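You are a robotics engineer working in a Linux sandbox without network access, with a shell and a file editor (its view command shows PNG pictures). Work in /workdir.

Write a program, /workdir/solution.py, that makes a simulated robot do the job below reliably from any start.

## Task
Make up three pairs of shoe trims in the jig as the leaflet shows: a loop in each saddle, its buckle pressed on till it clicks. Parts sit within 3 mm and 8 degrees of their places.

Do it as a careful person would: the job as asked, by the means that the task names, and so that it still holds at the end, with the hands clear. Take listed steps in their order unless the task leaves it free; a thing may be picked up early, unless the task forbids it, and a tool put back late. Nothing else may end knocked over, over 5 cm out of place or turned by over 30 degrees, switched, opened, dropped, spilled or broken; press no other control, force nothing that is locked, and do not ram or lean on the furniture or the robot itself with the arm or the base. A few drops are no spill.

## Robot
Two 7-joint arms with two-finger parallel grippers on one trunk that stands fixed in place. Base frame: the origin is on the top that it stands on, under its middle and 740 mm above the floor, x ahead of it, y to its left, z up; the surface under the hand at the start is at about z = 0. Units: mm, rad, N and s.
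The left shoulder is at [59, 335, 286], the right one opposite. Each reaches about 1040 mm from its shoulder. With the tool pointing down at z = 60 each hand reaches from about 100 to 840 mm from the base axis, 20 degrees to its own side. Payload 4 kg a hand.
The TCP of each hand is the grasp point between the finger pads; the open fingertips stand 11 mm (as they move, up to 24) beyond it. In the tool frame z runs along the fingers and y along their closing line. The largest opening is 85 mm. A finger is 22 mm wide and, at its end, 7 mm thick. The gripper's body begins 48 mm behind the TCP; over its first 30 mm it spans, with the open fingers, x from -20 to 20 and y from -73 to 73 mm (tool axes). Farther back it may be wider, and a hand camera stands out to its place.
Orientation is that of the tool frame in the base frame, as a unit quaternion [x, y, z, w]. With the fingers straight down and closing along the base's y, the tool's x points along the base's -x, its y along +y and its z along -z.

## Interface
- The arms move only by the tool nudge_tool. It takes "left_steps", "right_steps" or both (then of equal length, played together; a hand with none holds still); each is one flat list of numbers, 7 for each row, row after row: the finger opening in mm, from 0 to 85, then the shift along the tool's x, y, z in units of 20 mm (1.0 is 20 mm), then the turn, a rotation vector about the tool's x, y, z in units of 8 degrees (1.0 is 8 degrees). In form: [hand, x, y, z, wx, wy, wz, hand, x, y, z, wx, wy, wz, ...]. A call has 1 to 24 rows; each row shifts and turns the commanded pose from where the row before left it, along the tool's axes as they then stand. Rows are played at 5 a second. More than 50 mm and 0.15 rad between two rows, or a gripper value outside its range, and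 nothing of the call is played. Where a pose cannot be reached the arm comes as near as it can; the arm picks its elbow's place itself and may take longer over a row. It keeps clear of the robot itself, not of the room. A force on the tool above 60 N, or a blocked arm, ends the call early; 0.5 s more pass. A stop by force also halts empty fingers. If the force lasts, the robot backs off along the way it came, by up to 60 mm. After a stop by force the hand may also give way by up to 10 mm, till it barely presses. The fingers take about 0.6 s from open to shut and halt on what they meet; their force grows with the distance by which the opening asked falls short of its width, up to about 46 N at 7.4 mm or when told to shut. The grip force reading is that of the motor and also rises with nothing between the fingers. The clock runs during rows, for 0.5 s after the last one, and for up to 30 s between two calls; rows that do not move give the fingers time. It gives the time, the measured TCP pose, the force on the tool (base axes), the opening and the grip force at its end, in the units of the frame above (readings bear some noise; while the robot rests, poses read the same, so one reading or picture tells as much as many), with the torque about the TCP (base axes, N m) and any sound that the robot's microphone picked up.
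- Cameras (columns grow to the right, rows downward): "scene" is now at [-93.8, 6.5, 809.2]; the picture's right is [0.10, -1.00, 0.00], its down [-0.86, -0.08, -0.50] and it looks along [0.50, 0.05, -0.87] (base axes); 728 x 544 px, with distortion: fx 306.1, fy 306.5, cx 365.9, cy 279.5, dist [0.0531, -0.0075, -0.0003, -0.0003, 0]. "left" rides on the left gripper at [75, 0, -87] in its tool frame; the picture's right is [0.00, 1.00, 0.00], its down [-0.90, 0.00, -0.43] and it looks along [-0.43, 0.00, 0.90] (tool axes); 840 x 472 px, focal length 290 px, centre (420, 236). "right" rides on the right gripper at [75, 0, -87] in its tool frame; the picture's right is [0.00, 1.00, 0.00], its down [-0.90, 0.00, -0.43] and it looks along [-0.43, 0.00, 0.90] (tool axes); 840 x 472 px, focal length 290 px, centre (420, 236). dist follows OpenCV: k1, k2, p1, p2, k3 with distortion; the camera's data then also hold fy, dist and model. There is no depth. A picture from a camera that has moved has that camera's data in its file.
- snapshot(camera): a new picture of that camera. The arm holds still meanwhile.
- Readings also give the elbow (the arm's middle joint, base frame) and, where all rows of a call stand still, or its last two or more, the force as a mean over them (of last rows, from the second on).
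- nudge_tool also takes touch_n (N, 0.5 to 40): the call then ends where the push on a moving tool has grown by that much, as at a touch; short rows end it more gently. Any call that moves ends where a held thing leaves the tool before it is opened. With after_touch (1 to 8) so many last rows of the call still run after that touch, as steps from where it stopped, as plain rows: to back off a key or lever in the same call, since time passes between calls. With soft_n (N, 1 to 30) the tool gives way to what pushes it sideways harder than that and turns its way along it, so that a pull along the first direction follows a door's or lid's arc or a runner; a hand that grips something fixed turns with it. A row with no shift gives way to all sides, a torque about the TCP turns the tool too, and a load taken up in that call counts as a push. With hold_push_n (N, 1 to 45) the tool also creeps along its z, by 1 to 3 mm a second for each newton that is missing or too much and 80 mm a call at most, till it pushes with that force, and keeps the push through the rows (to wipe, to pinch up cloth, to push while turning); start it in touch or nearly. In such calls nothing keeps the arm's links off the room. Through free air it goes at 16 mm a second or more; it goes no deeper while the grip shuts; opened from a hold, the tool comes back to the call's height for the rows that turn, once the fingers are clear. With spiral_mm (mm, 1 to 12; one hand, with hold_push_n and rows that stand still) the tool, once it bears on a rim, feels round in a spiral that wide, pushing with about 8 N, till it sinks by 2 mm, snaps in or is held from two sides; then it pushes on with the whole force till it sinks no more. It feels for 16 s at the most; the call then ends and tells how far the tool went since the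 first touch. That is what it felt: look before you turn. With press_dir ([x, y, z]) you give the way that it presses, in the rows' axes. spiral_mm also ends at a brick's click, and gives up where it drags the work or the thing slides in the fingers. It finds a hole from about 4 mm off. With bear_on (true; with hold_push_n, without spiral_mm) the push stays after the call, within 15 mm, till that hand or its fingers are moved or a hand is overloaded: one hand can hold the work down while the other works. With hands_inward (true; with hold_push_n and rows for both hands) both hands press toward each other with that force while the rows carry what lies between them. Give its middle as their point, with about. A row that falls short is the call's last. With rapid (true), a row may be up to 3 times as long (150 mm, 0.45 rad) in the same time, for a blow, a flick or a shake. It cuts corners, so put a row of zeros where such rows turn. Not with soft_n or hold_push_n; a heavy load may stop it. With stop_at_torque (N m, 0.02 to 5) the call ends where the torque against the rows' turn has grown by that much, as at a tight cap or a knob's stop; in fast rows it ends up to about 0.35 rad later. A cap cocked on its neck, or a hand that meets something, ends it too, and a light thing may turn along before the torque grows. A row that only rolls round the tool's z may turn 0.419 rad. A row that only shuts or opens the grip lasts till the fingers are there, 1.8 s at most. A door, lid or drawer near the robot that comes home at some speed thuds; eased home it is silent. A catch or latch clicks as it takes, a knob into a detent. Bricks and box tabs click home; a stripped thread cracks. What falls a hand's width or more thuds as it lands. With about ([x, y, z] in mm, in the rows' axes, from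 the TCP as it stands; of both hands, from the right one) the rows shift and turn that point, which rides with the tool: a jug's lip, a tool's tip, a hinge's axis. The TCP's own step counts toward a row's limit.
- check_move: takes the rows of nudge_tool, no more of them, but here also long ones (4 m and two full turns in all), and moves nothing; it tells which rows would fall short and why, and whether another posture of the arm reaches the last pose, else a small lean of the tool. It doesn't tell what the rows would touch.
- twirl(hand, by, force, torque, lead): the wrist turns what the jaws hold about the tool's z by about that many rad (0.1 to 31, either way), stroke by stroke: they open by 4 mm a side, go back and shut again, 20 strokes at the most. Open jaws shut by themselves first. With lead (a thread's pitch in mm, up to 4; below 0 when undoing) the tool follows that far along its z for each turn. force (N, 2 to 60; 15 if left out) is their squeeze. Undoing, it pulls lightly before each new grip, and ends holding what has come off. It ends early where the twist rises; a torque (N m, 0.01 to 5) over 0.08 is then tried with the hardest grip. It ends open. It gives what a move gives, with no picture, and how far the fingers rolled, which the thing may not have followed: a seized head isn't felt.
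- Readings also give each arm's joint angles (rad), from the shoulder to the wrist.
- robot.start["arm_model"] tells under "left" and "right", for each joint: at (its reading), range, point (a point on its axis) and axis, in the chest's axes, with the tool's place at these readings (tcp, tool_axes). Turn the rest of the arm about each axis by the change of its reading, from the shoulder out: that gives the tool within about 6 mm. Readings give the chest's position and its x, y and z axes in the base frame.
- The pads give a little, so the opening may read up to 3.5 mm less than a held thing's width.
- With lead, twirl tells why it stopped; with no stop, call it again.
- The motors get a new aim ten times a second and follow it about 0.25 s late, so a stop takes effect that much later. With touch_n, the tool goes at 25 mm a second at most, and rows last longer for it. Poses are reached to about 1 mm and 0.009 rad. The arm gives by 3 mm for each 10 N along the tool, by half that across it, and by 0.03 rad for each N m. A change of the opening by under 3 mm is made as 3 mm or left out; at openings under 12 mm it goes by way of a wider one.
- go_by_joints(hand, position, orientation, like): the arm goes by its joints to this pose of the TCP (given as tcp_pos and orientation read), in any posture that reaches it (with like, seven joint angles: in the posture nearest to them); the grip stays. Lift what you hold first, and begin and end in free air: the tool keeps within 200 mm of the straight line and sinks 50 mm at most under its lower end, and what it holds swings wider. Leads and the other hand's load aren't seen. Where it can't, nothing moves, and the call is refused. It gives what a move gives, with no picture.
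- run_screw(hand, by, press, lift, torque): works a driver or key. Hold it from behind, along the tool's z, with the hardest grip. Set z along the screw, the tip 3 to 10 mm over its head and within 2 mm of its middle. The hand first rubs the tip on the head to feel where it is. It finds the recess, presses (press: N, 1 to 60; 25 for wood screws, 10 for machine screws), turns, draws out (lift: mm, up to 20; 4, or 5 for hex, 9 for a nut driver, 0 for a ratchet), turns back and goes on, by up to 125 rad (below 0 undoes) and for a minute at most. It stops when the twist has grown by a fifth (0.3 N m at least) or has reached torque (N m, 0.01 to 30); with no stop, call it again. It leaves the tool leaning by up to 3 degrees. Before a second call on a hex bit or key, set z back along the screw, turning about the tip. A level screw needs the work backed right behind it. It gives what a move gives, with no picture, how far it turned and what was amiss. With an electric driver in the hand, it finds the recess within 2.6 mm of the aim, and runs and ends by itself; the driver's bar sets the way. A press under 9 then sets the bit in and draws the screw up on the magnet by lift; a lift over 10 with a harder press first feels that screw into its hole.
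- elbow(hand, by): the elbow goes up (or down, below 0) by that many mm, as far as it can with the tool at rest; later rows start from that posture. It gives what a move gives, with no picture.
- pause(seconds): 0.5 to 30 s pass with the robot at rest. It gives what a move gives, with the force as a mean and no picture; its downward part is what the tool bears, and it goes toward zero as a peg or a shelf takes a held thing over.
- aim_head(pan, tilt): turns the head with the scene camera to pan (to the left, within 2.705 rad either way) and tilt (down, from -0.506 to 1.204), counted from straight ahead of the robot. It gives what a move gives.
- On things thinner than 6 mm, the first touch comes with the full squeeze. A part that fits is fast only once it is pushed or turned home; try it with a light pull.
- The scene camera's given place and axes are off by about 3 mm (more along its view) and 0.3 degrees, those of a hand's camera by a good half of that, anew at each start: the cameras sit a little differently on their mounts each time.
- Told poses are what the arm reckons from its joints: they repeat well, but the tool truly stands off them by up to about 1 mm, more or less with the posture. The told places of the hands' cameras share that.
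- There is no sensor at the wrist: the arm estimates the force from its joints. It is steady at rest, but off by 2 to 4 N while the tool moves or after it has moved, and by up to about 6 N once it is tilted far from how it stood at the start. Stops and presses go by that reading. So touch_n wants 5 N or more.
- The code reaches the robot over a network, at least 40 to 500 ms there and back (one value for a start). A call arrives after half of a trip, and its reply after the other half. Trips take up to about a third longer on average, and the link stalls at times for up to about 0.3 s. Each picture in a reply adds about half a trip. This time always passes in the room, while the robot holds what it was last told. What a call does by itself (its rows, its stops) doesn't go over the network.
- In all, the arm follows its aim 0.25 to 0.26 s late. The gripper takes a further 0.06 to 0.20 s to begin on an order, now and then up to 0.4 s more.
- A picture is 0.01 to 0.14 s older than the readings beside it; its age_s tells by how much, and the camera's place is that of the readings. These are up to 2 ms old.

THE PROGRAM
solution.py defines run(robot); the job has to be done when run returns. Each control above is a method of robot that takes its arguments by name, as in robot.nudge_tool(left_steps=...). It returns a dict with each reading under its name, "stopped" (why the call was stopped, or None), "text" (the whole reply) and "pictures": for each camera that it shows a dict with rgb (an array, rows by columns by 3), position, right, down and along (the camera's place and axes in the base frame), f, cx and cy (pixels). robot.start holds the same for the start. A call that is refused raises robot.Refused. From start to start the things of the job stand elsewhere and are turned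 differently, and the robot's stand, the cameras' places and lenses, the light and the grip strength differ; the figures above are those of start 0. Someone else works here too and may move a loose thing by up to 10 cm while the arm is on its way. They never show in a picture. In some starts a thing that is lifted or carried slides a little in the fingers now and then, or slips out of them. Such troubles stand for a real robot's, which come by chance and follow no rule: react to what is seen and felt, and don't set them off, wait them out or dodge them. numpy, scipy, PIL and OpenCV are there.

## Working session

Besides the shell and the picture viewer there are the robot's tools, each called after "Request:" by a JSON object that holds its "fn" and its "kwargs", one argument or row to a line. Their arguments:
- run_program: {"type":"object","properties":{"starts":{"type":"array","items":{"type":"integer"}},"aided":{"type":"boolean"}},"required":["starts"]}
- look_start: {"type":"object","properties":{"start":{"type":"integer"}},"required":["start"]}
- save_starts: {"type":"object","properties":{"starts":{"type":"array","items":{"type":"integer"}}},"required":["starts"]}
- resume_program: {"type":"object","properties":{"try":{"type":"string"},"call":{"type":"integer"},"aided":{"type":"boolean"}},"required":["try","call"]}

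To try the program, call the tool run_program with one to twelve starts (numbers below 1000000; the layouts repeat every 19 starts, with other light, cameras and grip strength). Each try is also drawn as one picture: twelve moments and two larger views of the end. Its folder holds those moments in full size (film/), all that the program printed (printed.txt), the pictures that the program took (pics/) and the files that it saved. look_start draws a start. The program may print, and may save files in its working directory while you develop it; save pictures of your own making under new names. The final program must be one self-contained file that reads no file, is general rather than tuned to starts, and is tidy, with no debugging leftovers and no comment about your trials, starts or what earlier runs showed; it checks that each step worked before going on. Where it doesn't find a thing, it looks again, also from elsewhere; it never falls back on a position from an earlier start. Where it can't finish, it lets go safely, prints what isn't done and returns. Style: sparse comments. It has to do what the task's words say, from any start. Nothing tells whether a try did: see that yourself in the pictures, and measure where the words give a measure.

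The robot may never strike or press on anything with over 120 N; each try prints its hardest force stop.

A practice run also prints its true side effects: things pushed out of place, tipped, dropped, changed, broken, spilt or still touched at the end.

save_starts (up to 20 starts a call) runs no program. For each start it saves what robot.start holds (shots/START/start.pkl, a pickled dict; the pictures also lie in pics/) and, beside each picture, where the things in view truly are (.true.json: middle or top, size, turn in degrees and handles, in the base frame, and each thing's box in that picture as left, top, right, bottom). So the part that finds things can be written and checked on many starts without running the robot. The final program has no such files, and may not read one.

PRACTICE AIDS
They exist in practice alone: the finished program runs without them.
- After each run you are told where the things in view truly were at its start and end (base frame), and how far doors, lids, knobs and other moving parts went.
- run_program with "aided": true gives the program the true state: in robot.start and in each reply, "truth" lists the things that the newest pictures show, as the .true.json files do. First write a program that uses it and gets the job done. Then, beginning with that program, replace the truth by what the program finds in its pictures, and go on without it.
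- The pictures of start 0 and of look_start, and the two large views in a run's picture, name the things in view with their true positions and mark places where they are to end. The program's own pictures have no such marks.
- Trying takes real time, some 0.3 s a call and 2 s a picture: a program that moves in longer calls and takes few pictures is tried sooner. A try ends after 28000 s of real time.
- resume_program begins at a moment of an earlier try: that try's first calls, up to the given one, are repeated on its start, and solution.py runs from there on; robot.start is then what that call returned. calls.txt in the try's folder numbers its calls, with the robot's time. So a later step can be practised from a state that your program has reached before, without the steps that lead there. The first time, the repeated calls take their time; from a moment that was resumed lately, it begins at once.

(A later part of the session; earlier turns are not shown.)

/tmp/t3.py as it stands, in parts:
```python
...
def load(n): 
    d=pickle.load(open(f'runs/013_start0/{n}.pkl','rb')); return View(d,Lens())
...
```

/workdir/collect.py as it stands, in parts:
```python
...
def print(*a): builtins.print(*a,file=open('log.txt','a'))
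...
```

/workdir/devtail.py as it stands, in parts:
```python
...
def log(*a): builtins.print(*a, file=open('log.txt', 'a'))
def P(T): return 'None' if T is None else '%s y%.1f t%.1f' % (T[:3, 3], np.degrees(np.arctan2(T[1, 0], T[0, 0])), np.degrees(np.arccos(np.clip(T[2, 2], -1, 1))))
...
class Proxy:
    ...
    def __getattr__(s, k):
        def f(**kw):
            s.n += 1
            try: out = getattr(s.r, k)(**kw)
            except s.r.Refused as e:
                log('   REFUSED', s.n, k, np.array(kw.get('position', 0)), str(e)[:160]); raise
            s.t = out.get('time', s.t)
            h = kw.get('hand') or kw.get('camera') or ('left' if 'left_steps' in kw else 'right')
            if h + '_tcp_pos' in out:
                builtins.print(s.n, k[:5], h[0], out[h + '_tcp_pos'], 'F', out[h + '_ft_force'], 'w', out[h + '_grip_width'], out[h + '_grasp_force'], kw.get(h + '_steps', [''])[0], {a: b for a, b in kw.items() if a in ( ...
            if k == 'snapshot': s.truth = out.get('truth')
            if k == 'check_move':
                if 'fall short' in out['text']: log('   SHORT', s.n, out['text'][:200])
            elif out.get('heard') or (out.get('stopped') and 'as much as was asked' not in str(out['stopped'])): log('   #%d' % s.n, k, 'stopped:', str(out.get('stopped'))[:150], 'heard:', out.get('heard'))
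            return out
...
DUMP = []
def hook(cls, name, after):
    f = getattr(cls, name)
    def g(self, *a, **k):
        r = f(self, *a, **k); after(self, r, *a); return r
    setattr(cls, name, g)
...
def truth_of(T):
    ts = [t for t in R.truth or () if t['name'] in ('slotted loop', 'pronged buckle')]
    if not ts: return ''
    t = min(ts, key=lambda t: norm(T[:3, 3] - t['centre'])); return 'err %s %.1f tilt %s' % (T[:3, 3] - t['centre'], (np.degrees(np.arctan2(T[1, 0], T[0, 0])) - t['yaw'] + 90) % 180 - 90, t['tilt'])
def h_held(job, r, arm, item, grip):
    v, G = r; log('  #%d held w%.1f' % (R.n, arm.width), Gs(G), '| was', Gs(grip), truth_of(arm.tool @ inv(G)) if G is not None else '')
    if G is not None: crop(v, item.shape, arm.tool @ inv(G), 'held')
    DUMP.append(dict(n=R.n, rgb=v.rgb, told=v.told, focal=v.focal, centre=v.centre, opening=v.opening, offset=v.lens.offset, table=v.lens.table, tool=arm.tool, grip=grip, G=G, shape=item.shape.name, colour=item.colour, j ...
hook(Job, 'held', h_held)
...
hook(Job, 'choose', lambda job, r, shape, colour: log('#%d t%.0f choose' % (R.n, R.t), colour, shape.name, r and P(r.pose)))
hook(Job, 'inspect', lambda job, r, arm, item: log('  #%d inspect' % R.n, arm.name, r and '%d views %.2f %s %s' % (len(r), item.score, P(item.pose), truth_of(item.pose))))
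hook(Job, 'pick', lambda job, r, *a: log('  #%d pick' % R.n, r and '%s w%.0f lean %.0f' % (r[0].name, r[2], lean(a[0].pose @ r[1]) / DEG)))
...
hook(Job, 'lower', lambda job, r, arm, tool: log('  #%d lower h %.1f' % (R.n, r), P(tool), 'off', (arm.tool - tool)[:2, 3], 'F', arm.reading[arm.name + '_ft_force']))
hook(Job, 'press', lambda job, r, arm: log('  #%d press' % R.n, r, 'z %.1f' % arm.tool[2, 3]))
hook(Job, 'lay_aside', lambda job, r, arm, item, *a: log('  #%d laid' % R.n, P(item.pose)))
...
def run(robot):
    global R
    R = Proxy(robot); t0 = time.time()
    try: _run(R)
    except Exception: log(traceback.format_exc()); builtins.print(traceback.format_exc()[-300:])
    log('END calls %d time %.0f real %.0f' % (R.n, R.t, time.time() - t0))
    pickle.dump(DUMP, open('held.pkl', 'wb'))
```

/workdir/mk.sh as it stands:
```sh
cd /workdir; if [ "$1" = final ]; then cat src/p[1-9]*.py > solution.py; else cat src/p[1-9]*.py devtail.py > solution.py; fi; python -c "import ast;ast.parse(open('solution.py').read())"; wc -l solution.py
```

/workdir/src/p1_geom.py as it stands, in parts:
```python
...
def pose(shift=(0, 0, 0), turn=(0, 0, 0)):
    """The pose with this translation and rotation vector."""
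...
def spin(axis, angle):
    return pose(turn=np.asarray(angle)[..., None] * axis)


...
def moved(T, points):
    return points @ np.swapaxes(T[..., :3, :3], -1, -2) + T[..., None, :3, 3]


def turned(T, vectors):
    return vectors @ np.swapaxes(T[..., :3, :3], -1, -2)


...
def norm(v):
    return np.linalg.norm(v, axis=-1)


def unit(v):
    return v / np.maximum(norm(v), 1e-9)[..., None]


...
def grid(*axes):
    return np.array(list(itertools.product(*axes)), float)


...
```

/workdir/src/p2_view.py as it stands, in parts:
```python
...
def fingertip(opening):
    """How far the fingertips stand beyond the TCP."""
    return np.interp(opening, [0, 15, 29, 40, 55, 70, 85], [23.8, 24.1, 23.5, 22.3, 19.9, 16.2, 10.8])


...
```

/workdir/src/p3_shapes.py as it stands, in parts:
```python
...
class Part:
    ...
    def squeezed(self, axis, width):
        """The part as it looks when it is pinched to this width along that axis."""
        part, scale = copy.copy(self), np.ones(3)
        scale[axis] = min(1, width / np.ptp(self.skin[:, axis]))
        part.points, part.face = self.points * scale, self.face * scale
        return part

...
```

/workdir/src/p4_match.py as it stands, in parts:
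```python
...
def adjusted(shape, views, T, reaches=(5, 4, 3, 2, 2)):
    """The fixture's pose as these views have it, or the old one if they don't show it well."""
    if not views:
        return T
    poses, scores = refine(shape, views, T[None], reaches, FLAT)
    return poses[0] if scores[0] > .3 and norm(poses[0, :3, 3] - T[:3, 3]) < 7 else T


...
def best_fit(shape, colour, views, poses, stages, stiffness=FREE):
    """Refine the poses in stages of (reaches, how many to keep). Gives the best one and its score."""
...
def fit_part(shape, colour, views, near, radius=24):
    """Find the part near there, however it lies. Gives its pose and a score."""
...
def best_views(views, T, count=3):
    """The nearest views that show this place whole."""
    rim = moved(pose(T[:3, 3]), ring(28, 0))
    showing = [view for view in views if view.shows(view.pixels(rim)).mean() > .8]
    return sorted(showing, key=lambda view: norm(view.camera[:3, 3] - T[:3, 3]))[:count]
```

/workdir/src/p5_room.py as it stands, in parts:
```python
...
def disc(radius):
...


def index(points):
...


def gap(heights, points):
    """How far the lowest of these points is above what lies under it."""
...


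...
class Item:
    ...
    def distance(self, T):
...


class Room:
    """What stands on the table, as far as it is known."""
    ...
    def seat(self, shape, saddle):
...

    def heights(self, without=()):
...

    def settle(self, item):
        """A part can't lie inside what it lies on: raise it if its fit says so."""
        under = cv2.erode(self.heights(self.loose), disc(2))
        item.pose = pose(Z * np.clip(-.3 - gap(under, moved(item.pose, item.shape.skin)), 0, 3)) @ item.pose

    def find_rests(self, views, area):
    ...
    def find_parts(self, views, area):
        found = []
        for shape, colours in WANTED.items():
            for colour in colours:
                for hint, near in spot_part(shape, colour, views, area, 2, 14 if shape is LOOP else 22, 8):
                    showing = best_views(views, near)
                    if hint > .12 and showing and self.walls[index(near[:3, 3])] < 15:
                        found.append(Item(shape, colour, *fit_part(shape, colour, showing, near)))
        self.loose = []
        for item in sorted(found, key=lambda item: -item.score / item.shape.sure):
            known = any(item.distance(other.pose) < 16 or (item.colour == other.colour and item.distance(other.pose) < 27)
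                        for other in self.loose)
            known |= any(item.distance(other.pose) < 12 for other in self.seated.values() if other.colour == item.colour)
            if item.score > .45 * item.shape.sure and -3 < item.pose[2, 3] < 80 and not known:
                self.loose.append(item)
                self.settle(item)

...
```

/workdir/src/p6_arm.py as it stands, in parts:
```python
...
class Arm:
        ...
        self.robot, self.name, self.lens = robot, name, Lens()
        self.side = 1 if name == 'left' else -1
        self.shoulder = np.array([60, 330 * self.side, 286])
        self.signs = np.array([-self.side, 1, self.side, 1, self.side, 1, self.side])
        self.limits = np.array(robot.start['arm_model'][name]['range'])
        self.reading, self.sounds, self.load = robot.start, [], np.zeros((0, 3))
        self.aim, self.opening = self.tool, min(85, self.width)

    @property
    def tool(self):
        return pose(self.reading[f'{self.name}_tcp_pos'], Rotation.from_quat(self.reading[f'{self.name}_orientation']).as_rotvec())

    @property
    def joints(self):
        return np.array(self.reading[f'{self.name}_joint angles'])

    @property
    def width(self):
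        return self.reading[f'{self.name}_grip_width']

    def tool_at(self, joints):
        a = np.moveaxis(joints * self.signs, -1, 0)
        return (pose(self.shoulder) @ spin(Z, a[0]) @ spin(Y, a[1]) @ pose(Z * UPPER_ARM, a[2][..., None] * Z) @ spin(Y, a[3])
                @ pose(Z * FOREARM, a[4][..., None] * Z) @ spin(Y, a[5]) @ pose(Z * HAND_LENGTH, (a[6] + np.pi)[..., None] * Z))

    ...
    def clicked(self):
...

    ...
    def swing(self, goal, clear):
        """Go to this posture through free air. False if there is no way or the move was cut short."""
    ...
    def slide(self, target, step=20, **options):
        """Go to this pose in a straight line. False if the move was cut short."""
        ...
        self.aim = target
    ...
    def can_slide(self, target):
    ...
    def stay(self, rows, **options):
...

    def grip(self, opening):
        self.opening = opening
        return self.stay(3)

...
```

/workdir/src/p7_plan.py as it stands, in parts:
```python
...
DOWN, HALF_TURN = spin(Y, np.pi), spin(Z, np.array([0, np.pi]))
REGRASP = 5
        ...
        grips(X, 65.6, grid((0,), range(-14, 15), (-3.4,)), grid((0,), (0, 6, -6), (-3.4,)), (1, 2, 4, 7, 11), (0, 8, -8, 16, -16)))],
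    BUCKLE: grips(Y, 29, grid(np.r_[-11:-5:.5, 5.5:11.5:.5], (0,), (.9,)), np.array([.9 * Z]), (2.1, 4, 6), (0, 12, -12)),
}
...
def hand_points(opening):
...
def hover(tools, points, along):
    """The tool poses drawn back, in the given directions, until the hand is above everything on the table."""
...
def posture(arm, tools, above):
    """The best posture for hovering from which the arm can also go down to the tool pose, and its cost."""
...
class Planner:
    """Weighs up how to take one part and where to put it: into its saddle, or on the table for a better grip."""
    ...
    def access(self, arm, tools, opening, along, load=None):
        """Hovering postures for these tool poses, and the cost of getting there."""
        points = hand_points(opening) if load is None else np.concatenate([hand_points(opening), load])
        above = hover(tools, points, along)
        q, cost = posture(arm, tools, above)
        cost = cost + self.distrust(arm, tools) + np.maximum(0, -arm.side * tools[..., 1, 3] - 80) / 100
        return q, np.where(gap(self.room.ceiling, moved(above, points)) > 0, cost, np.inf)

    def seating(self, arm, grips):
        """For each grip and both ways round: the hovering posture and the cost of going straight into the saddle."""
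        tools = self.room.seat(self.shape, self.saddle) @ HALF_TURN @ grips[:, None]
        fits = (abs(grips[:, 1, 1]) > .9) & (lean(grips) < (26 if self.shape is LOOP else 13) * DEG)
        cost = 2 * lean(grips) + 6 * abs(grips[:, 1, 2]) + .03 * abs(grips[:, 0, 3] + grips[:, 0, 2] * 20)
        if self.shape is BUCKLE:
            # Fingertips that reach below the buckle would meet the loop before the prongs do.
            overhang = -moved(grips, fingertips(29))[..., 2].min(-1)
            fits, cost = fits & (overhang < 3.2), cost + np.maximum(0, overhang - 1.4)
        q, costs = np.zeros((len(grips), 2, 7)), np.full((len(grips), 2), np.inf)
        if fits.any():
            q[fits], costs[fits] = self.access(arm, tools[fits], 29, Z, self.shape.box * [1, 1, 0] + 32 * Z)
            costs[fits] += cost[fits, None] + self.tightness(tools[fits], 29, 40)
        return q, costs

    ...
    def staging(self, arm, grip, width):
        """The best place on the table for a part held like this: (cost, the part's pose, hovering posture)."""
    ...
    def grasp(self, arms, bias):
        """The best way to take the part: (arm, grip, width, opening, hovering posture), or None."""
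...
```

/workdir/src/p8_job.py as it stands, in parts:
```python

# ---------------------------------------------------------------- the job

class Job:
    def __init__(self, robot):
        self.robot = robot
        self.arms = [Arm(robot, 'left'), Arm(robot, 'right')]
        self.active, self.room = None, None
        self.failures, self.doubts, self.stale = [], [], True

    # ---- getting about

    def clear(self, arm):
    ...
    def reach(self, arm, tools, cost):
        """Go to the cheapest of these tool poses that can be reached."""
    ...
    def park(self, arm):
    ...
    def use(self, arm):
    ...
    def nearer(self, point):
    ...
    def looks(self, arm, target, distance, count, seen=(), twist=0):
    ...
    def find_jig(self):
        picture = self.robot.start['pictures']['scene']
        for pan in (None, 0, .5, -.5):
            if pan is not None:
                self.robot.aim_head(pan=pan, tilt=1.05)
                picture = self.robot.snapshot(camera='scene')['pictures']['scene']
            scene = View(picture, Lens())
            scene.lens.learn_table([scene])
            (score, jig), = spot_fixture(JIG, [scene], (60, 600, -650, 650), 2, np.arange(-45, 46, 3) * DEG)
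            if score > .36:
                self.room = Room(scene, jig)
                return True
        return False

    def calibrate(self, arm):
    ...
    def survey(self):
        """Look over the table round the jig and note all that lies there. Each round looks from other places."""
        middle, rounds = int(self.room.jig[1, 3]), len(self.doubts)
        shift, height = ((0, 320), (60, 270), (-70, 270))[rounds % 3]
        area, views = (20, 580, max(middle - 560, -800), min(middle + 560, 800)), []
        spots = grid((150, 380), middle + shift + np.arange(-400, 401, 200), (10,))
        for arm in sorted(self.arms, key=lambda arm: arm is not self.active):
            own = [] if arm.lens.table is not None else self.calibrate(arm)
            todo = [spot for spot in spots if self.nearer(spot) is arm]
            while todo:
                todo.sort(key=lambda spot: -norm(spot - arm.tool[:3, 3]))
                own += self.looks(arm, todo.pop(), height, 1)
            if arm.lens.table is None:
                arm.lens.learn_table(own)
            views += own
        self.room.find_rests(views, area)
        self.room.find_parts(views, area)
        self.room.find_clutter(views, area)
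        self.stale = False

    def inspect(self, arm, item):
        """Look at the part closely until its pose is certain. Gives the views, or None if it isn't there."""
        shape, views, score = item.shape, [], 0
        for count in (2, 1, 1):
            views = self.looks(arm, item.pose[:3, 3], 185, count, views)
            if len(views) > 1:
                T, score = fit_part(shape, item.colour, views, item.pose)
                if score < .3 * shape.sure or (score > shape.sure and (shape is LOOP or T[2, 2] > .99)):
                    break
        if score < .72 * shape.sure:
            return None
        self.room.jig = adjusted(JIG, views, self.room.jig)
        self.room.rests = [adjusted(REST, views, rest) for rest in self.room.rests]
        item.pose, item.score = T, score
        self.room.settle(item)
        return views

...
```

View /workdir/v/a.png

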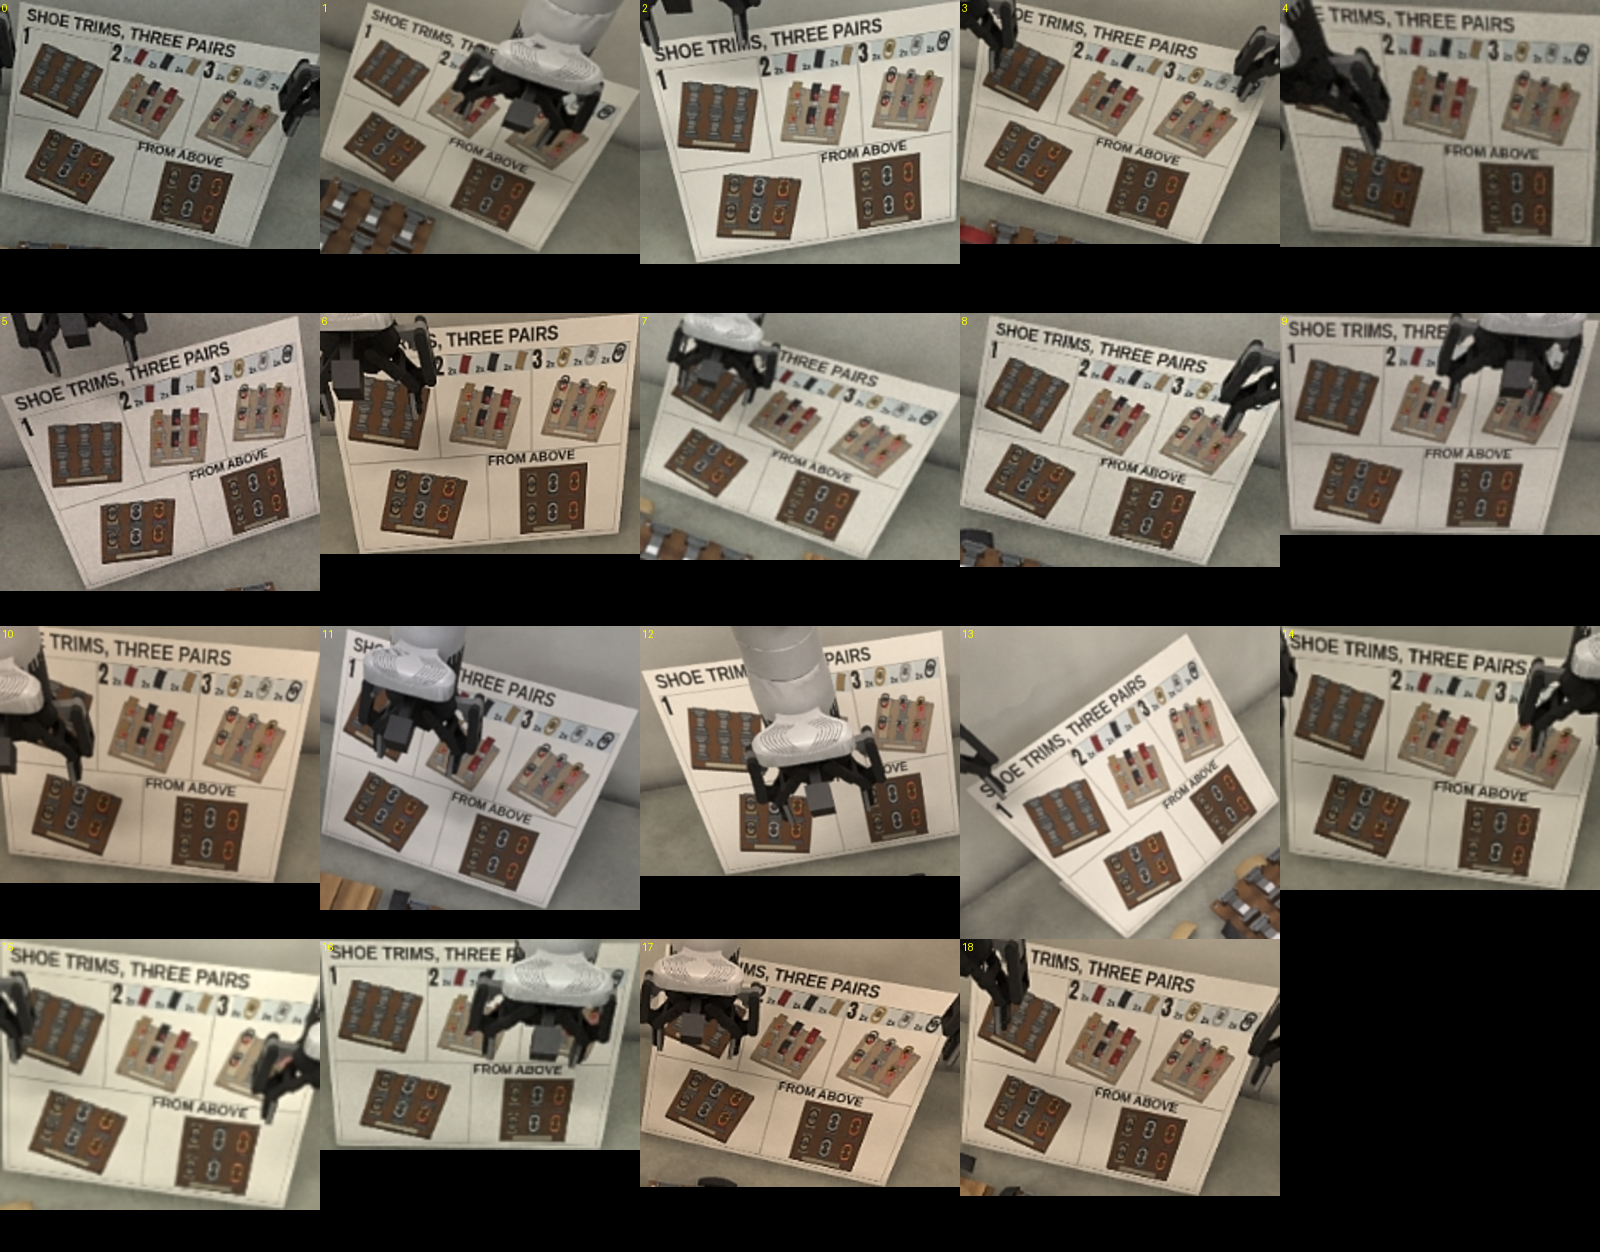

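```bash
cd /workdir; mkdir -p bak; cp -r src bak/src_a; python - <<'E'
import re
def sub(path, a, b):
    s=open(path).read(); assert s.count(a)==1,(path,a,s.count(a)); open(path,'w').write(s.replace(a,b))
# room
sub('src/p5_room.py','''    def settle(self, item):
        """A part can't lie inside what it lies on: raise it if its fit says so."""
        under = cv2.erode(self.heights(self.loose), disc(2))
        item.pose = pose(Z * np.clip(-.3 - gap(under, moved(item.pose, item.shape.skin)), 0, 3)) @ item.pose
''','''    def in_place(self, item, saddle):
        error = inv(self.seat(item.shape, saddle)) @ item.pose
        return (norm(error[:2, 3]) < 2.2 and abs(error[2, 3]) < (2.2 if item.shape is LOOP else 4)
                and abs(error[0, 1]) < 5 * DEG and error[2, 2] > np.cos(8 * DEG))

    def settle(self, item):
        """A part can't lie inside what it lies on, and a level buckle can't float: correct the height of its fit."""
        space = gap(cv2.erode(self.heights([item, *self.loose]), disc(2)), moved(item.pose, item.shape.skin))
        if item.shape is BUCKLE and item.pose[2, 2] > .9999 and item.pose[2, 3] < 30 and abs(space) < 2.2:
            item.pose = pose(-Z * space) @ item.pose
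        else:
            item.pose = pose(Z * np.clip(-.3 - space, 0, 3)) @ item.pose
''')
sub('src/p5_room.py','''            known |= any(item.distance(other.pose) < 12 for other in self.seated.values() if other.colour == item.colour)
''','''            known |= any(item.distance(other.pose) < 14 for other in self.seated.values()
                         if item.shape is LOOP or other.shape is BUCKLE or other.colour == item.colour)
''')
# arm
sub('src/p6_arm.py','''    def tool_at(self, joints):''','''    @property
    def holding(self):
        return self.width > self.opening + 1

    def tool_at(self, joints):''')
sub('src/p6_arm.py','''    def grip(self, opening):''','''    def push(self, force, rows=6, **options):
        """Bear straight down with this force."""
        self.stay(rows, hold_push_n=force, press_dir=(-self.tool[2, :3]).tolist(), **options)
        self.aim = self.tool

    def grip(self, opening):''')
# plan
sub('src/p7_plan.py','(2.1, 4, 6), (0, 12, -12)','(2.8, 3.6, 6), (0, 12, -12)')
sub('src/p7_plan.py','cost + np.maximum(0, overhang - 1.4)','cost + 2 * np.maximum(0, overhang - 2)')
sub('src/p7_plan.py','np.maximum(0, -arm.side * tools[..., 1, 3] - 80) / 100','np.maximum(0, -arm.side * tools[..., 1, 3] - 60) / 60')
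s=open('src/p8_job.py').read()
a=s.index('    def inspect('); 
head=s[:a]
head=head.replace('''        self.failures, self.doubts, self.stale = [], [], True
''','''        self.failures, self.doubts, self.snapped = [], [], set()
        self.surveys, self.stale = 0, True
''').replace('''        middle, rounds = int(self.room.jig[1, 3]), len(self.doubts)
        shift, height = ((0, 320), (60, 270), (-70, 270))[rounds % 3]
''','''        middle = int(self.room.jig[1, 3])
        shift, height = ((0, 320), (60, 270), (-70, 270))[self.surveys % 3]
''').replace('''        self.stale = False

''','''        self.surveys, self.stale = self.surveys + 1, False

''').replace('''# ---------------------------------------------------------------- the job

''','''# ---------------------------------------------------------------- the job

SEARCH = np.array([(0, 0, 0), (0, 0, 0), (1.4, 0, 0), (-1.4, 0, 0), (0, 1.4, 0), (0, -1.4, 0)])
PRESS_OPENING = 24


class Stuck(Exception):
    pass


''')
body='''    def inspect(self, arm, item, views=()):
        """Look at the part closely until its pose is certain. False if it isn't there."""
        shape, score = item.shape, 0
        for count in (max(0, 2 - len(views)), 1, 1):
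            views = self.looks(arm, item.pose[:3, 3], 185, count, views)
            if len(views) > 1:
                T, score = fit_part(shape, item.colour, views, item.pose)
                if score < .3 * shape.sure or (score > shape.sure and (shape is LOOP or T[2, 2] > .99)):
                    break
        if score < .72 * shape.sure:
            self.doubts.append(item)
            self.stale = True
            return False
        self.room.jig = adjusted(JIG, views, self.room.jig)
        self.room.rests = [adjusted(REST, views, rest) for rest in self.room.rests]
        item.pose, item.score = T, score
        self.room.settle(item)
        return True

    def sits(self, item, saddle, views=()):
        """Whether the part is seen to be in its place."""
        item.pose = self.room.seat(item.shape, saddle)
        return self.inspect(self.active, item, views) and self.room.in_place(item, saddle)

    def audit(self):
        """Look over the jig; whatever is no longer in its place has to be found and seated again."""
        seated = self.room.seated
        views = self.looks(self.nearer(self.room.jig[:3, 3]), self.room.jig[:3, 3] + 30 * Z, 200, 3, twist=2)
        for shape, saddle in itertools.product((BUCKLE, LOOP), range(len(SADDLES))):
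            item = seated.get((shape, saddle))
            if item and (shape is BUCKLE or (BUCKLE, saddle) not in seated):
                if not (self.sits(item, saddle, best_views(views, item.pose)) or self.sits(item, saddle)):
                    del seated[shape, saddle]
                    self.stale = True

    def held(self, arm, item, grip):
        """Look at the part in the hand. Gives the view and the grip as seen, which is None if the hand is empty."""
        view, shape = arm.view(), item.shape
        if not arm.holding:
            return view, None
        slides = grid((0, 4, -4, 9, -9), (0,), (0, 4, -4))
        starts = arm.tool @ pose(Z * 22) @ (pose(slides)[:, None] @ spin(Y, np.array([0, 12, -12]) * DEG)).reshape(-1, 4, 4)
        starts = starts @ pose(Z * -22) @ inv(grip)
        square = abs(grip[1, 1]) > .99
        if shape is LOOP:
            shape = shape.squeezed(abs(grip[:2, 1]).argmax(), arm.width)
        kept, kept_score = best_fit(shape, item.colour, [view], starts[:1], (((3, 2, 2), 1),), PLANAR)
        T, score = best_fit(shape, item.colour, [view], starts, (((6, 4, 3), 6), ((3, 2, 2), 1)), PINCHED if square else FREE)
        return view, inv(T if score > max((1.03 if item.shape is LOOP else 1.4) * kept_score, .4 * shape.sure) else kept) @ arm.tool

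    # ---- handling

    def fail(self, arm, tool):
        self.failures.append((arm.name, tool))
        return False

    def withdraw(self, arm, along):
        points = np.concatenate([hand_points(arm.opening), arm.load])
        return arm.slide(hover(arm.aim, points, along), step=12)

    def release(self, arm, opening):
        arm.grip(min(85, opening))
        arm.load, arm.aim = arm.load[:0], arm.tool
        self.withdraw(arm, -arm.aim[:3, 2])

    def pick(self, item, saddle):
        """Take the part up. Gives (arm, grip, width), or something false."""
        def plan(arms):
            return Planner(self.room, self.arms, item, saddle, self.failures).grasp(arms, lambda arm: .3 * (arm is not self.active))

        arm = (plan(self.arms) or [self.nearer(item.pose[:3, 3])])[0]
        if not self.inspect(arm, item):
            return None
        chosen = plan(self.arms)
        if chosen and chosen[0] is not arm:
            arm = chosen[0]
            chosen = self.inspect(arm, item) and plan([arm])
        if not chosen:
            self.doubts.append(item)
            return None
        _, grip, width, opening, q = chosen
        tool = item.pose @ grip
        self.use(arm).grip(opening)
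        if not arm.swing(q, self.clear(arm)) or not arm.can_slide(tool):
            return self.fail(arm, tool)
        T, score = best_fit(item.shape, item.colour, [arm.view()], item.pose @ NUDGES, (((4, 3, 2, 2), 1),), PLANAR)
        if score < .4 * item.shape.sure or item.distance(T) > 3.5:
            return self.fail(arm, tool)
        arm.slide(tool @ pose(-Z * 25), touch_n=15)
        arm.slide(tool, step=3, touch_n=6)
        if norm(arm.tool[:3, 3] - tool[:3, 3]) > 3:
            self.withdraw(arm, -tool[:3, 2])
            return self.fail(arm, tool)
        grip = inv(item.pose) @ arm.tool
        arm.grip(width - (6 if item.shape is LOOP else 13))
        if not arm.holding or not width - 6 < arm.width < width + 2:
            self.release(arm, opening)
            return self.fail(arm, tool)
        arm.load = moved(inv(grip), item.shape.box)
        self.withdraw(arm, unit(Z - tool[:3, 2]))
        return arm, grip, width

    def lower(self, arm, tool):
        """Bring the hand down to this pose until it touches. Gives how far above it the hand stands then."""
        arm.slide(pose(Z * 14) @ tool, step=10, touch_n=15)
        arm.slide(pose(Z * -3) @ tool, step=2, touch_n=6)
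        return arm.tool[2, 3] - tool[2, 3]

    def lay_aside(self, arm, item, grip, width, planner):
        """Put the part on bare table, to be taken again in a better way."""
        for _ in range(5):
            cost, place, q = planner.staging(arm, grip, width)
            if cost == np.inf:
                break
            tool = place @ grip
            if arm.swing(q, self.clear(arm)) and arm.can_slide(tool):
                if self.lower(arm, tool) < 7 or not arm.holding:
                    self.stale |= not arm.holding
                    item.pose = place
                    return self.release(arm, width + 12)
                self.withdraw(arm, Z)
            self.fail(arm, tool)
        self.put_back(arm, item, grip, width)

    def put_back(self, arm, item, grip, width):
        tool = item.pose @ grip
        above = hover(tool, np.concatenate([hand_points(arm.opening), arm.load]), Z)
        if self.reach(arm, above[None], 0):
            self.lower(arm, tool)
            self.release(arm, width + 8)
        else:
            self.put_down(arm)
        self.fail(arm, tool)

    def put_down(self, arm):
        """Set what the hand holds on whatever is under it."""
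        arm.slide(pose(-Z * moved(arm.tool, arm.load)[:, 2].min()) @ arm.aim, step=5, touch_n=6)
        self.release(arm, arm.width + 12)
        self.stale = True

    def aim(self, arm, item, grip, saddle):
        """From above the saddle: the grip as it now is, and the tool pose that seats the part."""
        view, grip = self.held(arm, item, grip)
        if grip is None:
            return None, None
        self.room.jig = adjusted(JIG, [view], self.room.jig)
        tools = self.room.seat(item.shape, saddle) @ HALF_TURN @ grip
        return grip, tools[(tools[:, :3, 0] @ arm.tool[:3, 0]).argmax()]

    def insert(self, arm, shape, saddle, tool):
        """Lower the held part into its place; a buckle then feels for the slots with its prongs."""
        arm.sounds.clear()
        height = self.lower(arm, tool)
        if shape is LOOP or not arm.holding:
            return height < 2.5 and arm.holding
        if not -2 < height < 6:
            return False
        arm.push(10, rows=3, spiral_mm=4)
        if arm.clicked():
            self.snapped.add(saddle)
        return True

    def deliver(self, arm, item, grip, width, saddle):
        """Put the held part into its saddle if the grip allows that, else on the table. True in the first case."""
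        planner = Planner(self.room, self.arms, item, saddle, self.failures)
        _, grip = self.held(arm, item, grip)
        for offset in SEARCH:
            if grip is None:
                break
            (q,), (cost,) = planner.seating(arm, grip[None])
            if cost.min() > 2 * REGRASP:
                break
            if not arm.swing(q[cost.argmin()], self.clear(arm)):
                self.fail(arm, self.room.seat(item.shape, saddle) @ HALF_TURN[cost.argmin()] @ grip)
                continue
            grip, tool = self.aim(arm, item, grip, saddle)
            if grip is None or planner.seating(arm, grip[None])[1].min() > 2 * REGRASP:
                break
            if not arm.can_slide(tool):
                self.fail(arm, tool)
            elif self.insert(arm, item.shape, saddle, pose(turned(self.room.jig, offset)) @ tool):
                self.release(arm, 40)
                return True
            else:
                self.withdraw(arm, Z)
        if arm.holding and grip is not None:
            self.lay_aside(arm, item, grip, width, planner)
        else:
            arm.load, self.stale = arm.load[:0], True
            arm.grip(40)
        return False

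    def press(self, saddle):
        """Press the buckle with both fingertips, harder and harder. True if it clicks."""
        tools = self.room.seat(BUCKLE, saddle) @ spin(Z, np.pi / 2) @ HALF_TURN @ DOWN @ pose(-Z * (fingertip(PRESS_OPENING) + 4))
        for arm in sorted(self.arms, key=lambda arm: arm is not self.active):
            q, cost = posture(arm, tools, hover(tools, hand_points(PRESS_OPENING), Z))
            for i in np.argsort(cost)[:np.isfinite(cost).sum()]:
                self.use(arm).grip(PRESS_OPENING)
                if arm.swing(q[i], self.clear(arm)) and arm.can_slide(tools[i]):
                    arm.sounds.clear()
                    self.lower(arm, tools[i])
                    for force in (14, 22, 30, 38, 45):
                        if not arm.clicked() and abs(arm.tool[2, 3] - tools[i, 2, 3]) < 5:
                            arm.push(force)
                    arm.push(2)
                    self.withdraw(arm, Z)
                    if arm.clicked():
                        self.snapped.add(saddle)
                    return arm.clicked()
        return False

    # ---- the whole

    def choose(self, shape, colour):
        """The most promising loose part of this kind; one that lies on the jig comes first."""
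        def promise(item):
            doubts = sum(other.shape is shape and item.distance(other.pose) < 20 for other in self.doubts)
            return min(item.score / shape.sure, 1) + .002 * item.pose[2, 3] - .2 * doubts + .4 * (item.distance(self.room.jig) < 115)

        for _ in range(3):
            if self.stale:
                self.survey()
            items = [item for item in self.room.loose if item.shape is shape and item.colour == colour and promise(item) > .2]
            if items:
                return max(items, key=promise)
            self.stale = True
        return None

    def fill(self, shape, saddle):
        for _ in range(12):
            item = self.choose(shape, WANTED[shape][saddle % 3])
            if item is None:
                return
            if not self.room.in_place(item, saddle) or (shape is BUCKLE and saddle not in self.snapped):
                taken = self.pick(item, saddle)
                if not taken or not self.deliver(taken[0], item, *taken[1:], saddle):
                    continue
            if self.sits(item, saddle) and (shape is LOOP or saddle in self.snapped or self.press(saddle)):
                self.room.loose.remove(item)
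                self.room.seated[shape, saddle] = item
                return

    def missing(self, shapes=(LOOP, BUCKLE)):
        seated = self.room.seated if self.room else {}
        return [key for key in itertools.product(shapes, range(len(SADDLES))) if key not in seated]

    def work(self):
        self.find_jig()
        for shapes in ((LOOP,), (LOOP, BUCKLE)):
            for _ in range(3):
                for shape, saddle in self.missing(shapes):
                    if shape is LOOP or (LOOP, saddle) in self.room.seated:
                        self.fill(shape, saddle)
                self.audit()
                if not self.missing(shapes):
                    break

    def finish(self):
        for arm in self.arms if self.room else ():
            if len(arm.load):
                self.put_down(arm)
            self.park(arm)


def run(robot):
    job = Job(robot)
    for step in (job.work, job.finish):
        try:
            step()
        except Exception as trouble:
            print(f'Had to stop: {trouble!r}')
    for shape, saddle in job.missing():
        print(f'Not done: the {WANTED[shape][saddle % 3]} {shape.name} of the {("far", "near")[saddle // 3]} row.')
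    if not job.missing():
        print('All six trims are made up.')
'''
head=head.replace('''                self.room = Room(scene, jig)
                return True
        return False
''','''                self.room = Room(scene, jig)
                return
        raise Stuck('the jig was not found')
''')
open('src/p8_job.py','w').write(head+body)
s=open('devtail.py').read()
s=s.replace('''hook(Job, 'inspect', lambda job, r, arm, item: log('  #%d inspect' % R.n, arm.name, r and '%d views %.2f %s %s' % (len(r), item.score, P(item.pose), truth_of(item.pose))))''',
'''hook(Job, 'inspect', lambda job, r, arm, item, *a: log('  #%d inspect' % R.n, arm.name, r and '%.2f %s %s' % (item.score, P(item.pose), truth_of(item.pose))))
hook(Job, 'sits', lambda job, r, item, saddle, *a: log('  #%d sits' % R.n, r, item.shape.name, saddle, P(inv(job.room.seat(item.shape, saddle)) @ item.pose)))
hook(Job, 'insert', lambda job, r, arm, shape, saddle, tool: log('  #%d insert' % R.n, r, (arm.tool - tool)[:3, 3], 'w', arm.width))
hook(Job, 'audit', lambda job, r: log('#%d t%.0f AUDIT missing' % (R.n, R.t), [(s.name, k) for s, k in job.missing()]))
def guard(name):
    f = getattr(Job, name)
    def g(self):
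        try: f(self)
        except Exception: log(traceback.format_exc()); raise
    setattr(Job, name, g)
guard('work'); guard('finish')''')
s=s.replace('''hook(Job, 'press', lambda job, r, arm: log('  #%d press' % R.n, r, 'z %.1f' % arm.tool[2, 3]))''','''hook(Job, 'press', lambda job, r, saddle: log('  #%d press' % R.n, r))''')
s=s.replace("'stopped:', str(out.get('stopped'))[:150]","kw.get('hold_push_n', ''), 'stopped:', str(out.get('stopped'))[:150]")
s=s.replace("    pickle.dump(DUMP, open('held.pkl', 'wb'))","")
s=s.replace("    DUMP.append(","    if 0: DUMP.append(")
open('devtail.py','w').write(s)
E
sh mk.sh
```

```text
1462 solution.py
```

Request:
{"fn": "run_program", "kwargs": {
  "starts": [0,4],
  "aided": true
}}

```text
start 0: the program ran to its end; ended at 2262 s after 1343 calls; force stops 0; side effects: none; picture: runs/023_start0/film.png
truly, at the start (base frame, mm): slotted loop middle [364.0, 112.0, 21.0], turned -100.0 degrees; slotted loop middle [374.0, 234.0, 15.0], turned -141.0 degrees; slotted loop middle [222.0, -106.0, 12.0], turned 19.0 degrees; slotted loop middle [368.0, 330.0, 6.0], turned 0.0 degrees; slotted loop middle [274.0, 214.0, 24.0], turned 145.0 degrees; slotted loop middle [265.0, 328.0, 6.0], turned -172.0 degrees; pronged buckle middle [203.0, -307.0, 23.0], turned -12.0 degrees; pronged buckle middle [313.0, -204.0, 23.0], turned -11.0 degrees; pronged buckle middle [224.0, -189.0, 23.0], turned -10.0 degrees; pronged buckle middle [302.0, -263.0, 23.0], turned -9.0 degrees; pronged buckle middle [214.0, -248.0, 23.0], turned -8.0 degrees; pronged buckle middle [292.0, -322.0, 23.0], turned -7.0 degrees; leaflet middle [562.0, -81.0, 133.0], turned -100.0 degrees; buckle rest middle [258.0, -255.0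, 9.0], turned -100.0 degrees; loop rest middle [285.0, 194.0, 9.0], turned -81.0 degrees; gauge peg middle [355.0, 416.0, 45.0], turned -90.0 degrees
truly, at the end (base frame, mm): slotted loop middle [356.0, 64.0, 32.0], turned -180.0 degrees; slotted loop middle [267.0, 64.0, 32.0], turned 180.0 degrees; slotted loop middle [355.0, 0.0, 32.0], turned 0.0 degrees; slotted loop middle [267.0, 0.0, 32.0], turned 0.0 degrees; slotted loop middle [355.0, -64.0, 32.0], turned -180.0 degrees; slotted loop middle [266.0, -64.0, 32.0], turned 180.0 degrees; pronged buckle middle [356.0, 64.0, 38.0], turned 0.0 degrees; pronged buckle middle [267.0, 64.0, 38.0], turned 1.0 degrees; pronged buckle middle [267.0, 0.0, 38.0], turned 0.0 degrees; pronged buckle middle [355.0, 0.0, 38.0], turned 0.0 degrees; pronged buckle middle [422.0, -340.0, 5.0], turned -29.0 degrees; pronged buckle middle [266.0, -64.0, 38.0], turned 0.0 degrees; fine hole punch middle [305.0, 504.0, 34.0], turned -90.0 degrees; wide hole punch middle [355.0, 504.0, 34.0], turned -90.0 degrees; gauge peg middle [305.0, 460.0, 45.0], turned -90.0 degrees; leather swatch middle [279.0, -650.0, 19.0], turned -90.0 degrees
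Not done: the gold buckle of the far row.

start 4: the program ran to its end; ended at 2180 s after 1396 calls; force stops 1, the hardest at 60 N; side effects: none; picture: runs/023_start4/film.png
truly, at the start (base frame, mm): slotted loop middle [406.0, 392.0, 15.0], turned -165.0 degrees; slotted loop middle [174.0, 176.0, 12.0], turned 35.0 degrees; slotted loop middle [168.0, -23.0, 6.0], turned 15.0 degrees; slotted loop middle [182.0, 315.0, 13.0], turned 112.0 degrees; slotted loop middle [224.0, 382.0, 16.0], turned -168.0 degrees; slotted loop middle [321.0, 404.0, 16.0], turned -133.0 degrees; pronged buckle middle [337.0, -216.0, 23.0], turned 4.0 degrees; pronged buckle middle [414.0, -88.0, 23.0], turned 5.0 degrees; pronged buckle middle [324.0, -97.0, 23.0], turned 6.0 degrees; pronged buckle middle [420.0, -147.0, 23.0], turned 7.0 degrees; pronged buckle middle [330.0, -157.0, 23.0], turned 8.0 degrees; pronged buckle middle [426.0, -207.0, 23.0], turned 9.0 degrees; buckle rest middle [375.0, -152.0, 9.0], turned -84.0 degrees; leaflet middle [594.0, 214.0, 133.0], turned -91.0 degrees; loop rest middle [291.0, 348.0, 9.0], turned -106.0 degrees; gauge peg middle [355.0, 516.0, 45.0], turned -90.0 degrees
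truly, at the end (base frame, mm): slotted loop middle [355.0, 164.0, 32.0], turned -180.0 degrees; slotted loop middle [268.0, 164.0, 32.0], turned 0.0 degrees; slotted loop middle [267.0, 100.0, 32.0], turned 0.0 degrees; slotted loop middle [355.0, 100.0, 32.0], turned 180.0 degrees; slotted loop middle [355.0, 36.0, 32.0], turned 180.0 degrees; slotted loop middle [267.0, 36.0, 32.0], turned -180.0 degrees; pronged buckle middle [361.0, -299.0, 5.0], turned 0.0 degrees; pronged buckle middle [268.0, 164.0, 38.0], turned 0.0 degrees; pronged buckle middle [355.0, 100.0, 38.0], turned 0.0 degrees; pronged buckle middle [267.0, 100.0, 38.0], turned 0.0 degrees; pronged buckle middle [355.0, 36.0, 38.0], turned 0.0 degrees; pronged buckle middle [267.0, 36.0, 38.0], turned 0.0 degrees; gauge peg middle [305.0, 560.0, 45.0], turned -90.0 degrees; fine hole punch middle [305.0, 604.0, 34.0], turned -90.0 degrees; wide hole punch middle [355.0, 604.0, 34.0], turned -90.0 degrees; fine hole punch middle [355.0, 560.0, 34.0], turned -90.0 degrees
Not done: the black buckle of the far row.
```

```bash
cd /workdir; cat > lg <<'E'
#!/bin/sh
# lg RUN fromcall tocall [maxlines]
awk -v a=$2 -v b=$3 '{n=$1; sub("#","",n); if (n ~ /^[0-9]+$/) last=n+0; if (last>=a && last<=b) print}' /workdir/runs/$1/log.txt | sed 's/  */ /g; s/\[ /[/g; s/part-in-tool//g; s/nudge_tool//; s/stopped: stopped in row//; s/heard: None//' | cut -c1-${5:-150} | head -${4:-70}
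E
chmod +x lg; grep -n "AUDIT\|END" runs/023_start*/log.txt; ./lg 023_start0 175 420 90
```

```text
runs/023_start0/log.txt:119:#343 t655 AUDIT missing [('buckle', 0), ('buckle', 1), ('buckle', 2), ('buckle', 3), ('buckle', 4), ('buckle', 5)]
runs/023_start0/log.txt:297:#825 t1492 AUDIT missing [('buckle', 2)]
runs/023_start0/log.txt:394:#1082 t1872 AUDIT missing [('buckle', 2)]
runs/023_start0/log.txt:491:#1341 t2254 AUDIT missing [('buckle', 2)]
runs/023_start0/log.txt:492:END calls 1343 time 2262 real 2166
runs/023_start4/log.txt:122:#329 t587 AUDIT missing [('buckle', 0), ('buckle', 1), ('buckle', 2), ('buckle', 3), ('buckle', 4), ('buckle', 5)]
runs/023_start4/log.txt:322:#857 t1402 AUDIT missing [('buckle', 0)]
runs/023_start4/log.txt:419:#1127 t1788 AUDIT missing [('buckle', 0)]
runs/023_start4/log.txt:516:#1394 t2173 AUDIT missing [('buckle', 0)]
runs/023_start4/log.txt:517:END calls 1396 time 2180 real 2179
#175 t320 SURVEY 2 rests; gold b 0.67 [292 -321 21]; gold b 0.67 [211 -249 22]; black b 0.64 [321 -215 14]; red l 0.91 [266 328 6]; black l 0.86 [432 
#175 t320 choose black loop [431.8 296.6 6.1] y-4.5 t0.5
 #181 inspect left 0.85 [431.3 296.5 6.6] y-4.4 t2.1 err [0.3 -0.5 0.6] 0.6 tilt 0
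 #190 pick left w29 lean 2
 #191 held w26.5  [-0.2 0.1 23.4] pitch 0.7 roll 0.2 | was  [-0.1 -0.4 22.4] pitch -0.1 roll 0.2 err [-0.2 -0.6 -0.6] -0.3 tilt 0
 #193 held w26.5  [-0. -0. 23.4] pitch 0.7 roll 0.2 | was  [-0.2 0.1 23.4] pitch 0.7 roll 0.2 err [-0. 0.2 -0.5] -0.4 tilt 2
 #196 lower h -0.1 [267.2 0.2 55.4] y0.1 t179.3 off [0.2 0. ] F [-1.6, 0.4, 0.3]
 #196 insert True [0.2 0. -0.1] w 26.5
 #198 deliver True
 #203 inspect left 0.80 [268.6 0.4 32.9] y0.4 t2.1 err [1.6 0.4 0.9] 0.4 tilt 0
 #203 sits True loop 4 [1. 0. 0.9] y0.3 t2.1
#203 t376 choose red loop [375.1 -59.1 18. ] y-176.3 t26.3
 #209 inspect right 0.88 [353.7 -64.8 34.7] y-0.1 t0.3 err [-1.3 -0.8 2.7] -0.1 tilt 0
 #219 FAIL pick 1208 right [344.5 -64.7 58.8] y179.9 t173.8 at [340.4 -64.6 97.3] w 42.1
 #219 pick False
#219 t411 choose red loop [353.7 -64.8 34.7] y-0.1 t0.3
 #223 inspect right 0.87 [352.7 -64.3 35.7] y-0.7 t2.6 err [-2.3 -0.3 3.7] -0.7 tilt 0
 #232 FAIL pick 1208 right [342.6 -64.6 59.4] y-0.8 t171.5 at [336.7 -65.1 98.9] w 42.1
 #232 pick False
#232 t438 choose red loop [352.7 -64.3 35.7] y-0.7 t2.6
 #237 inspect left 0.92 [355.9 -63.9 35.2] y0.1 t0.7 err [0.9 0.1 3.2] 0.1 tilt 0
 #246 FAIL pick 1208 left [364.7 -63.8 59.5] y-180.0 t174.7 at [368.3 -63.7 99.6] w 42.1
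 #246 pick False
#246 t463 choose red loop [355.9 -63.9 35.2] y0.1 t0.7
 #250 inspect left 0.84 [355.1 -63.8 36.8] y0.2 t1.3 err [0.1 0.2 4.8] 0.2 tilt 0
 #254 FAIL pick 1198 left [346.6 -63.9 61.2] y0.1 t175.3 at [343.5 -64. 98.7] w 42.1
 #254 pick False
#254 t480 choose red loop [355.1 -63.8 36.8] y0.2 t1.3
 #258 inspect left 0.81 [355.6 -63.9 36.3] y0.3 t1.5 err [0.6 0.1 4.3] 0.3 tilt 0
 #264 inspect right 0.79 [354.2 -65. 34.2] y-0.1 t0.8 err [-0.8 -1. 2.2] -0.1 tilt 0
 #264 pick None
#264 t500 choose red loop [354.2 -65. 34.2] y-0.1 t0.8
 #268 inspect right 0.86 [354.1 -64.8 34.9] y-0.2 t0.4 err [-0.9 -0.8 2.9] -0.2 tilt 0
 #273 inspect left 0.90 [356.1 -63.9 34.9] y0.1 t0.4 err [1.1 0.1 2.9] 0.1 tilt 0
 #282 FAIL pick 1208 left [347.2 -63.9 59.1] y-179.8 t174.4 at [343. -63.7 96. ] w 42.1
 #282 pick False
#282 t533 choose red loop [356.1 -63.9 34.9] y0.1 t0.4
 #287 inspect right 0.78 [353.7 -64.9 34.4] y-0.2 t0.5 err [-1.3 -0.9 2.4] -0.2 tilt 0
 #294   3 (right hand): the held thing left the tool; the commanded pose is now the measured one 
 #296 FAIL pick 1208 right [335.6 -64.7 57.3] y179.8 t168.3 at [327.2 -63.8 99.7] w 42.1
 #296 pick False
#296 t564 choose red loop [353.7 -64.9 34.4] y-0.2 t0.5
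 #301 inspect left 0.95 [354.4 -63.9 34.9] y0.1 t3.4 err [-0.6 0.1 2.9] 0.1 tilt 0
 #306 inspect right 0.84 [353.3 -64.8 34.4] y-0.1 t0.7 err [-1.7 -0.8 2.4] -0.1 tilt 0
 #306 pick None
#306 t591 choose red loop [353.3 -64.8 34.4] y-0.1 t0.7
 #310 inspect right 0.85 [352.5 -64.7 34.1] y0.1 t2.1 err [-2.5 -0.7 2.1] 0.1 tilt 0
 #310 pick None
#310 t598 choose red loop [265.7 327.9 6. ] y8.0 t0.7
 #317 inspect left 0.91 [265.8 328. 6.3] y7.9 t0.3 err [0.8 -0. 0.3] -0.1 tilt 0
 #325 pick left w29 lean 12
 #326 held w26.5  [-5.7 -0.4 23.5] pitch -12.1 roll 0.3 | was  [-5.5 0.1 23.5] pitch -12.1 roll 0.3 err [0.7 -0. 0. ] -0.1 tilt 0
 #328 held w26.5  [-5.8 -0.1 23.6] pitch -12.1 roll 0.3 | was  [-5.7 -0.4 23.5] pitch -12.1 roll 0.3 err [0.5 -0. 0.7] -0.1 tilt 0
 #331 lower h 0.3 [278. -63.9 53.8] y-0.0 t167.9 off [0.2 0.1] F [0.6, -1.2, 2.3]
 #331 insert True [0.2 0.1 0.3] w 26.5
 #333 deliver True
 #337 inspect left 0.93 [267.2 -63.7 32.7] y-0.1 t0.4 err [0.2 0.3 0.7] -0.1 tilt 0
 #337 sits True loop 5 [-0.5 -0.1 0.7] y-0.1 t0.4
 #343 inspect left 0.85 [356.2 64.2 32.9] y0.6 t2.1 err [1.2 0.2 0.9] 0.6 tilt 0
 #343 sits True loop 0 [0.9 -0. 0.9] y0.5 t2.1
 #343 inspect left 0.85 [356.1 0.1 32.1] y0.3 t0.2 err [1.1 0.1 0.1] 0.3 tilt 0
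 #343 sits True loop 1 [0.6 -0.2 0.1] y0.2 t0.2
 #343 inspect left 0.79 [355.1 -64. 31.9] y0.1 t0.2 err [0.1 -0. -0.1] 0.1 tilt 0
 #343 sits True loop 2 [-0.5 -0.1 -0.1] y0.0 t0.2
 #343 inspect left 0.85 [267.6 64.2 32.2] y0.2 t0.8 err [0.6 0.2 0.2] 0.2 tilt 0
 #343 sits True loop 3 [0.3 0.2 0.2] y0.1 t0.8
 #343 inspect left 0.81 [267.3 0.2 32.2] y0.0 t0.9 err [0.3 0.2 0.2] 0.0 tilt 0
 #343 sits True loop 4 [-0.1 0.1 0.2] y-0.1 t0.9
 #343 inspect left 0.89 [267.4 -63.9 32.1] y0.0 t0.5 err [0.4 0.1 0.1] 0.0 tilt 0
 #343 sits True loop 5 [-0.1 -0.1 0.1] y-0.1 t0.5
#343 t655 AUDIT missing [('buckle', 0), ('buckle', 1), ('buckle', 2), ('buckle', 3), ('buckle', 4), ('buckle', 5)]
#343 t655 choose black buckle [201.3 -306.5 22.7] y168.4 t0.0
 #348 inspect left 0.68 [203.8 -306.7 22.7] y168.2 t0.0 err [0.8 0.3 -0.3] 0.2 tilt 0
 #357 pick left w29 lean 0
 #358 held w28.9  [0.5 -0.3 21. ] pitch 0.0 roll 0.1 | was  [-0.1 0.3 21.1] pitch 0.0 roll 0.1 err [1.4 -0. 0.7] 0.5 tilt 0
 #360 held w28.9  [0.2 -0.3 21. ] pitch 0.0 roll 0.1 | was  [0.5 -0.3 21. ] pitch 0.0 roll 0.1 err [1. 0.4 0.7] 0.1 tilt 1
 #363 lower h 1.5 [354.9 63.8 59.1] y-0.2 t179.9 off [0.2 -0.1] F [-2.0, 0.8, -0.2]
 #364  10  3 (left hand): it sank and bears again, or is held from two sides; the commanded pose is now the measured one 
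 #364 insert True [2. 0.2 1.5] w 28.9
 #366 deliver True
 #370 inspect left 0.64 [355.9 64.2 39.2] y-0.3 t0.0 err [-0.1 0.2 0.2] 0.7 tilt 0
 #370 sits True buckle 0 [0.6 0. 1.2] y-0.4 t0.0
 #375 lower h -1.0 [355.4 64.2 65.7] y-89.9 t180.0 off [0. -0.3] F [-2.1, -0.8, 3.3]
 #377  22 stopped: None heard: snap
 #379 press True
#379 t717 choose silver buckle [246.5 -67.3 26.4] y103.4 t33.8
 #385 inspect right False
 #385 pick None
#406 t760 SURVEY 2 rests; silver b 0.71 [299 -263 21]; gold b 0.53 [291 -322 23]; gold b 0.48 [212 -248 23]; silver b 0.47 [223 -189 23]; black b 0.34
#406 t760 choose silver buckle [222.5 -188.5 22.7] y170.0 t0.0
```

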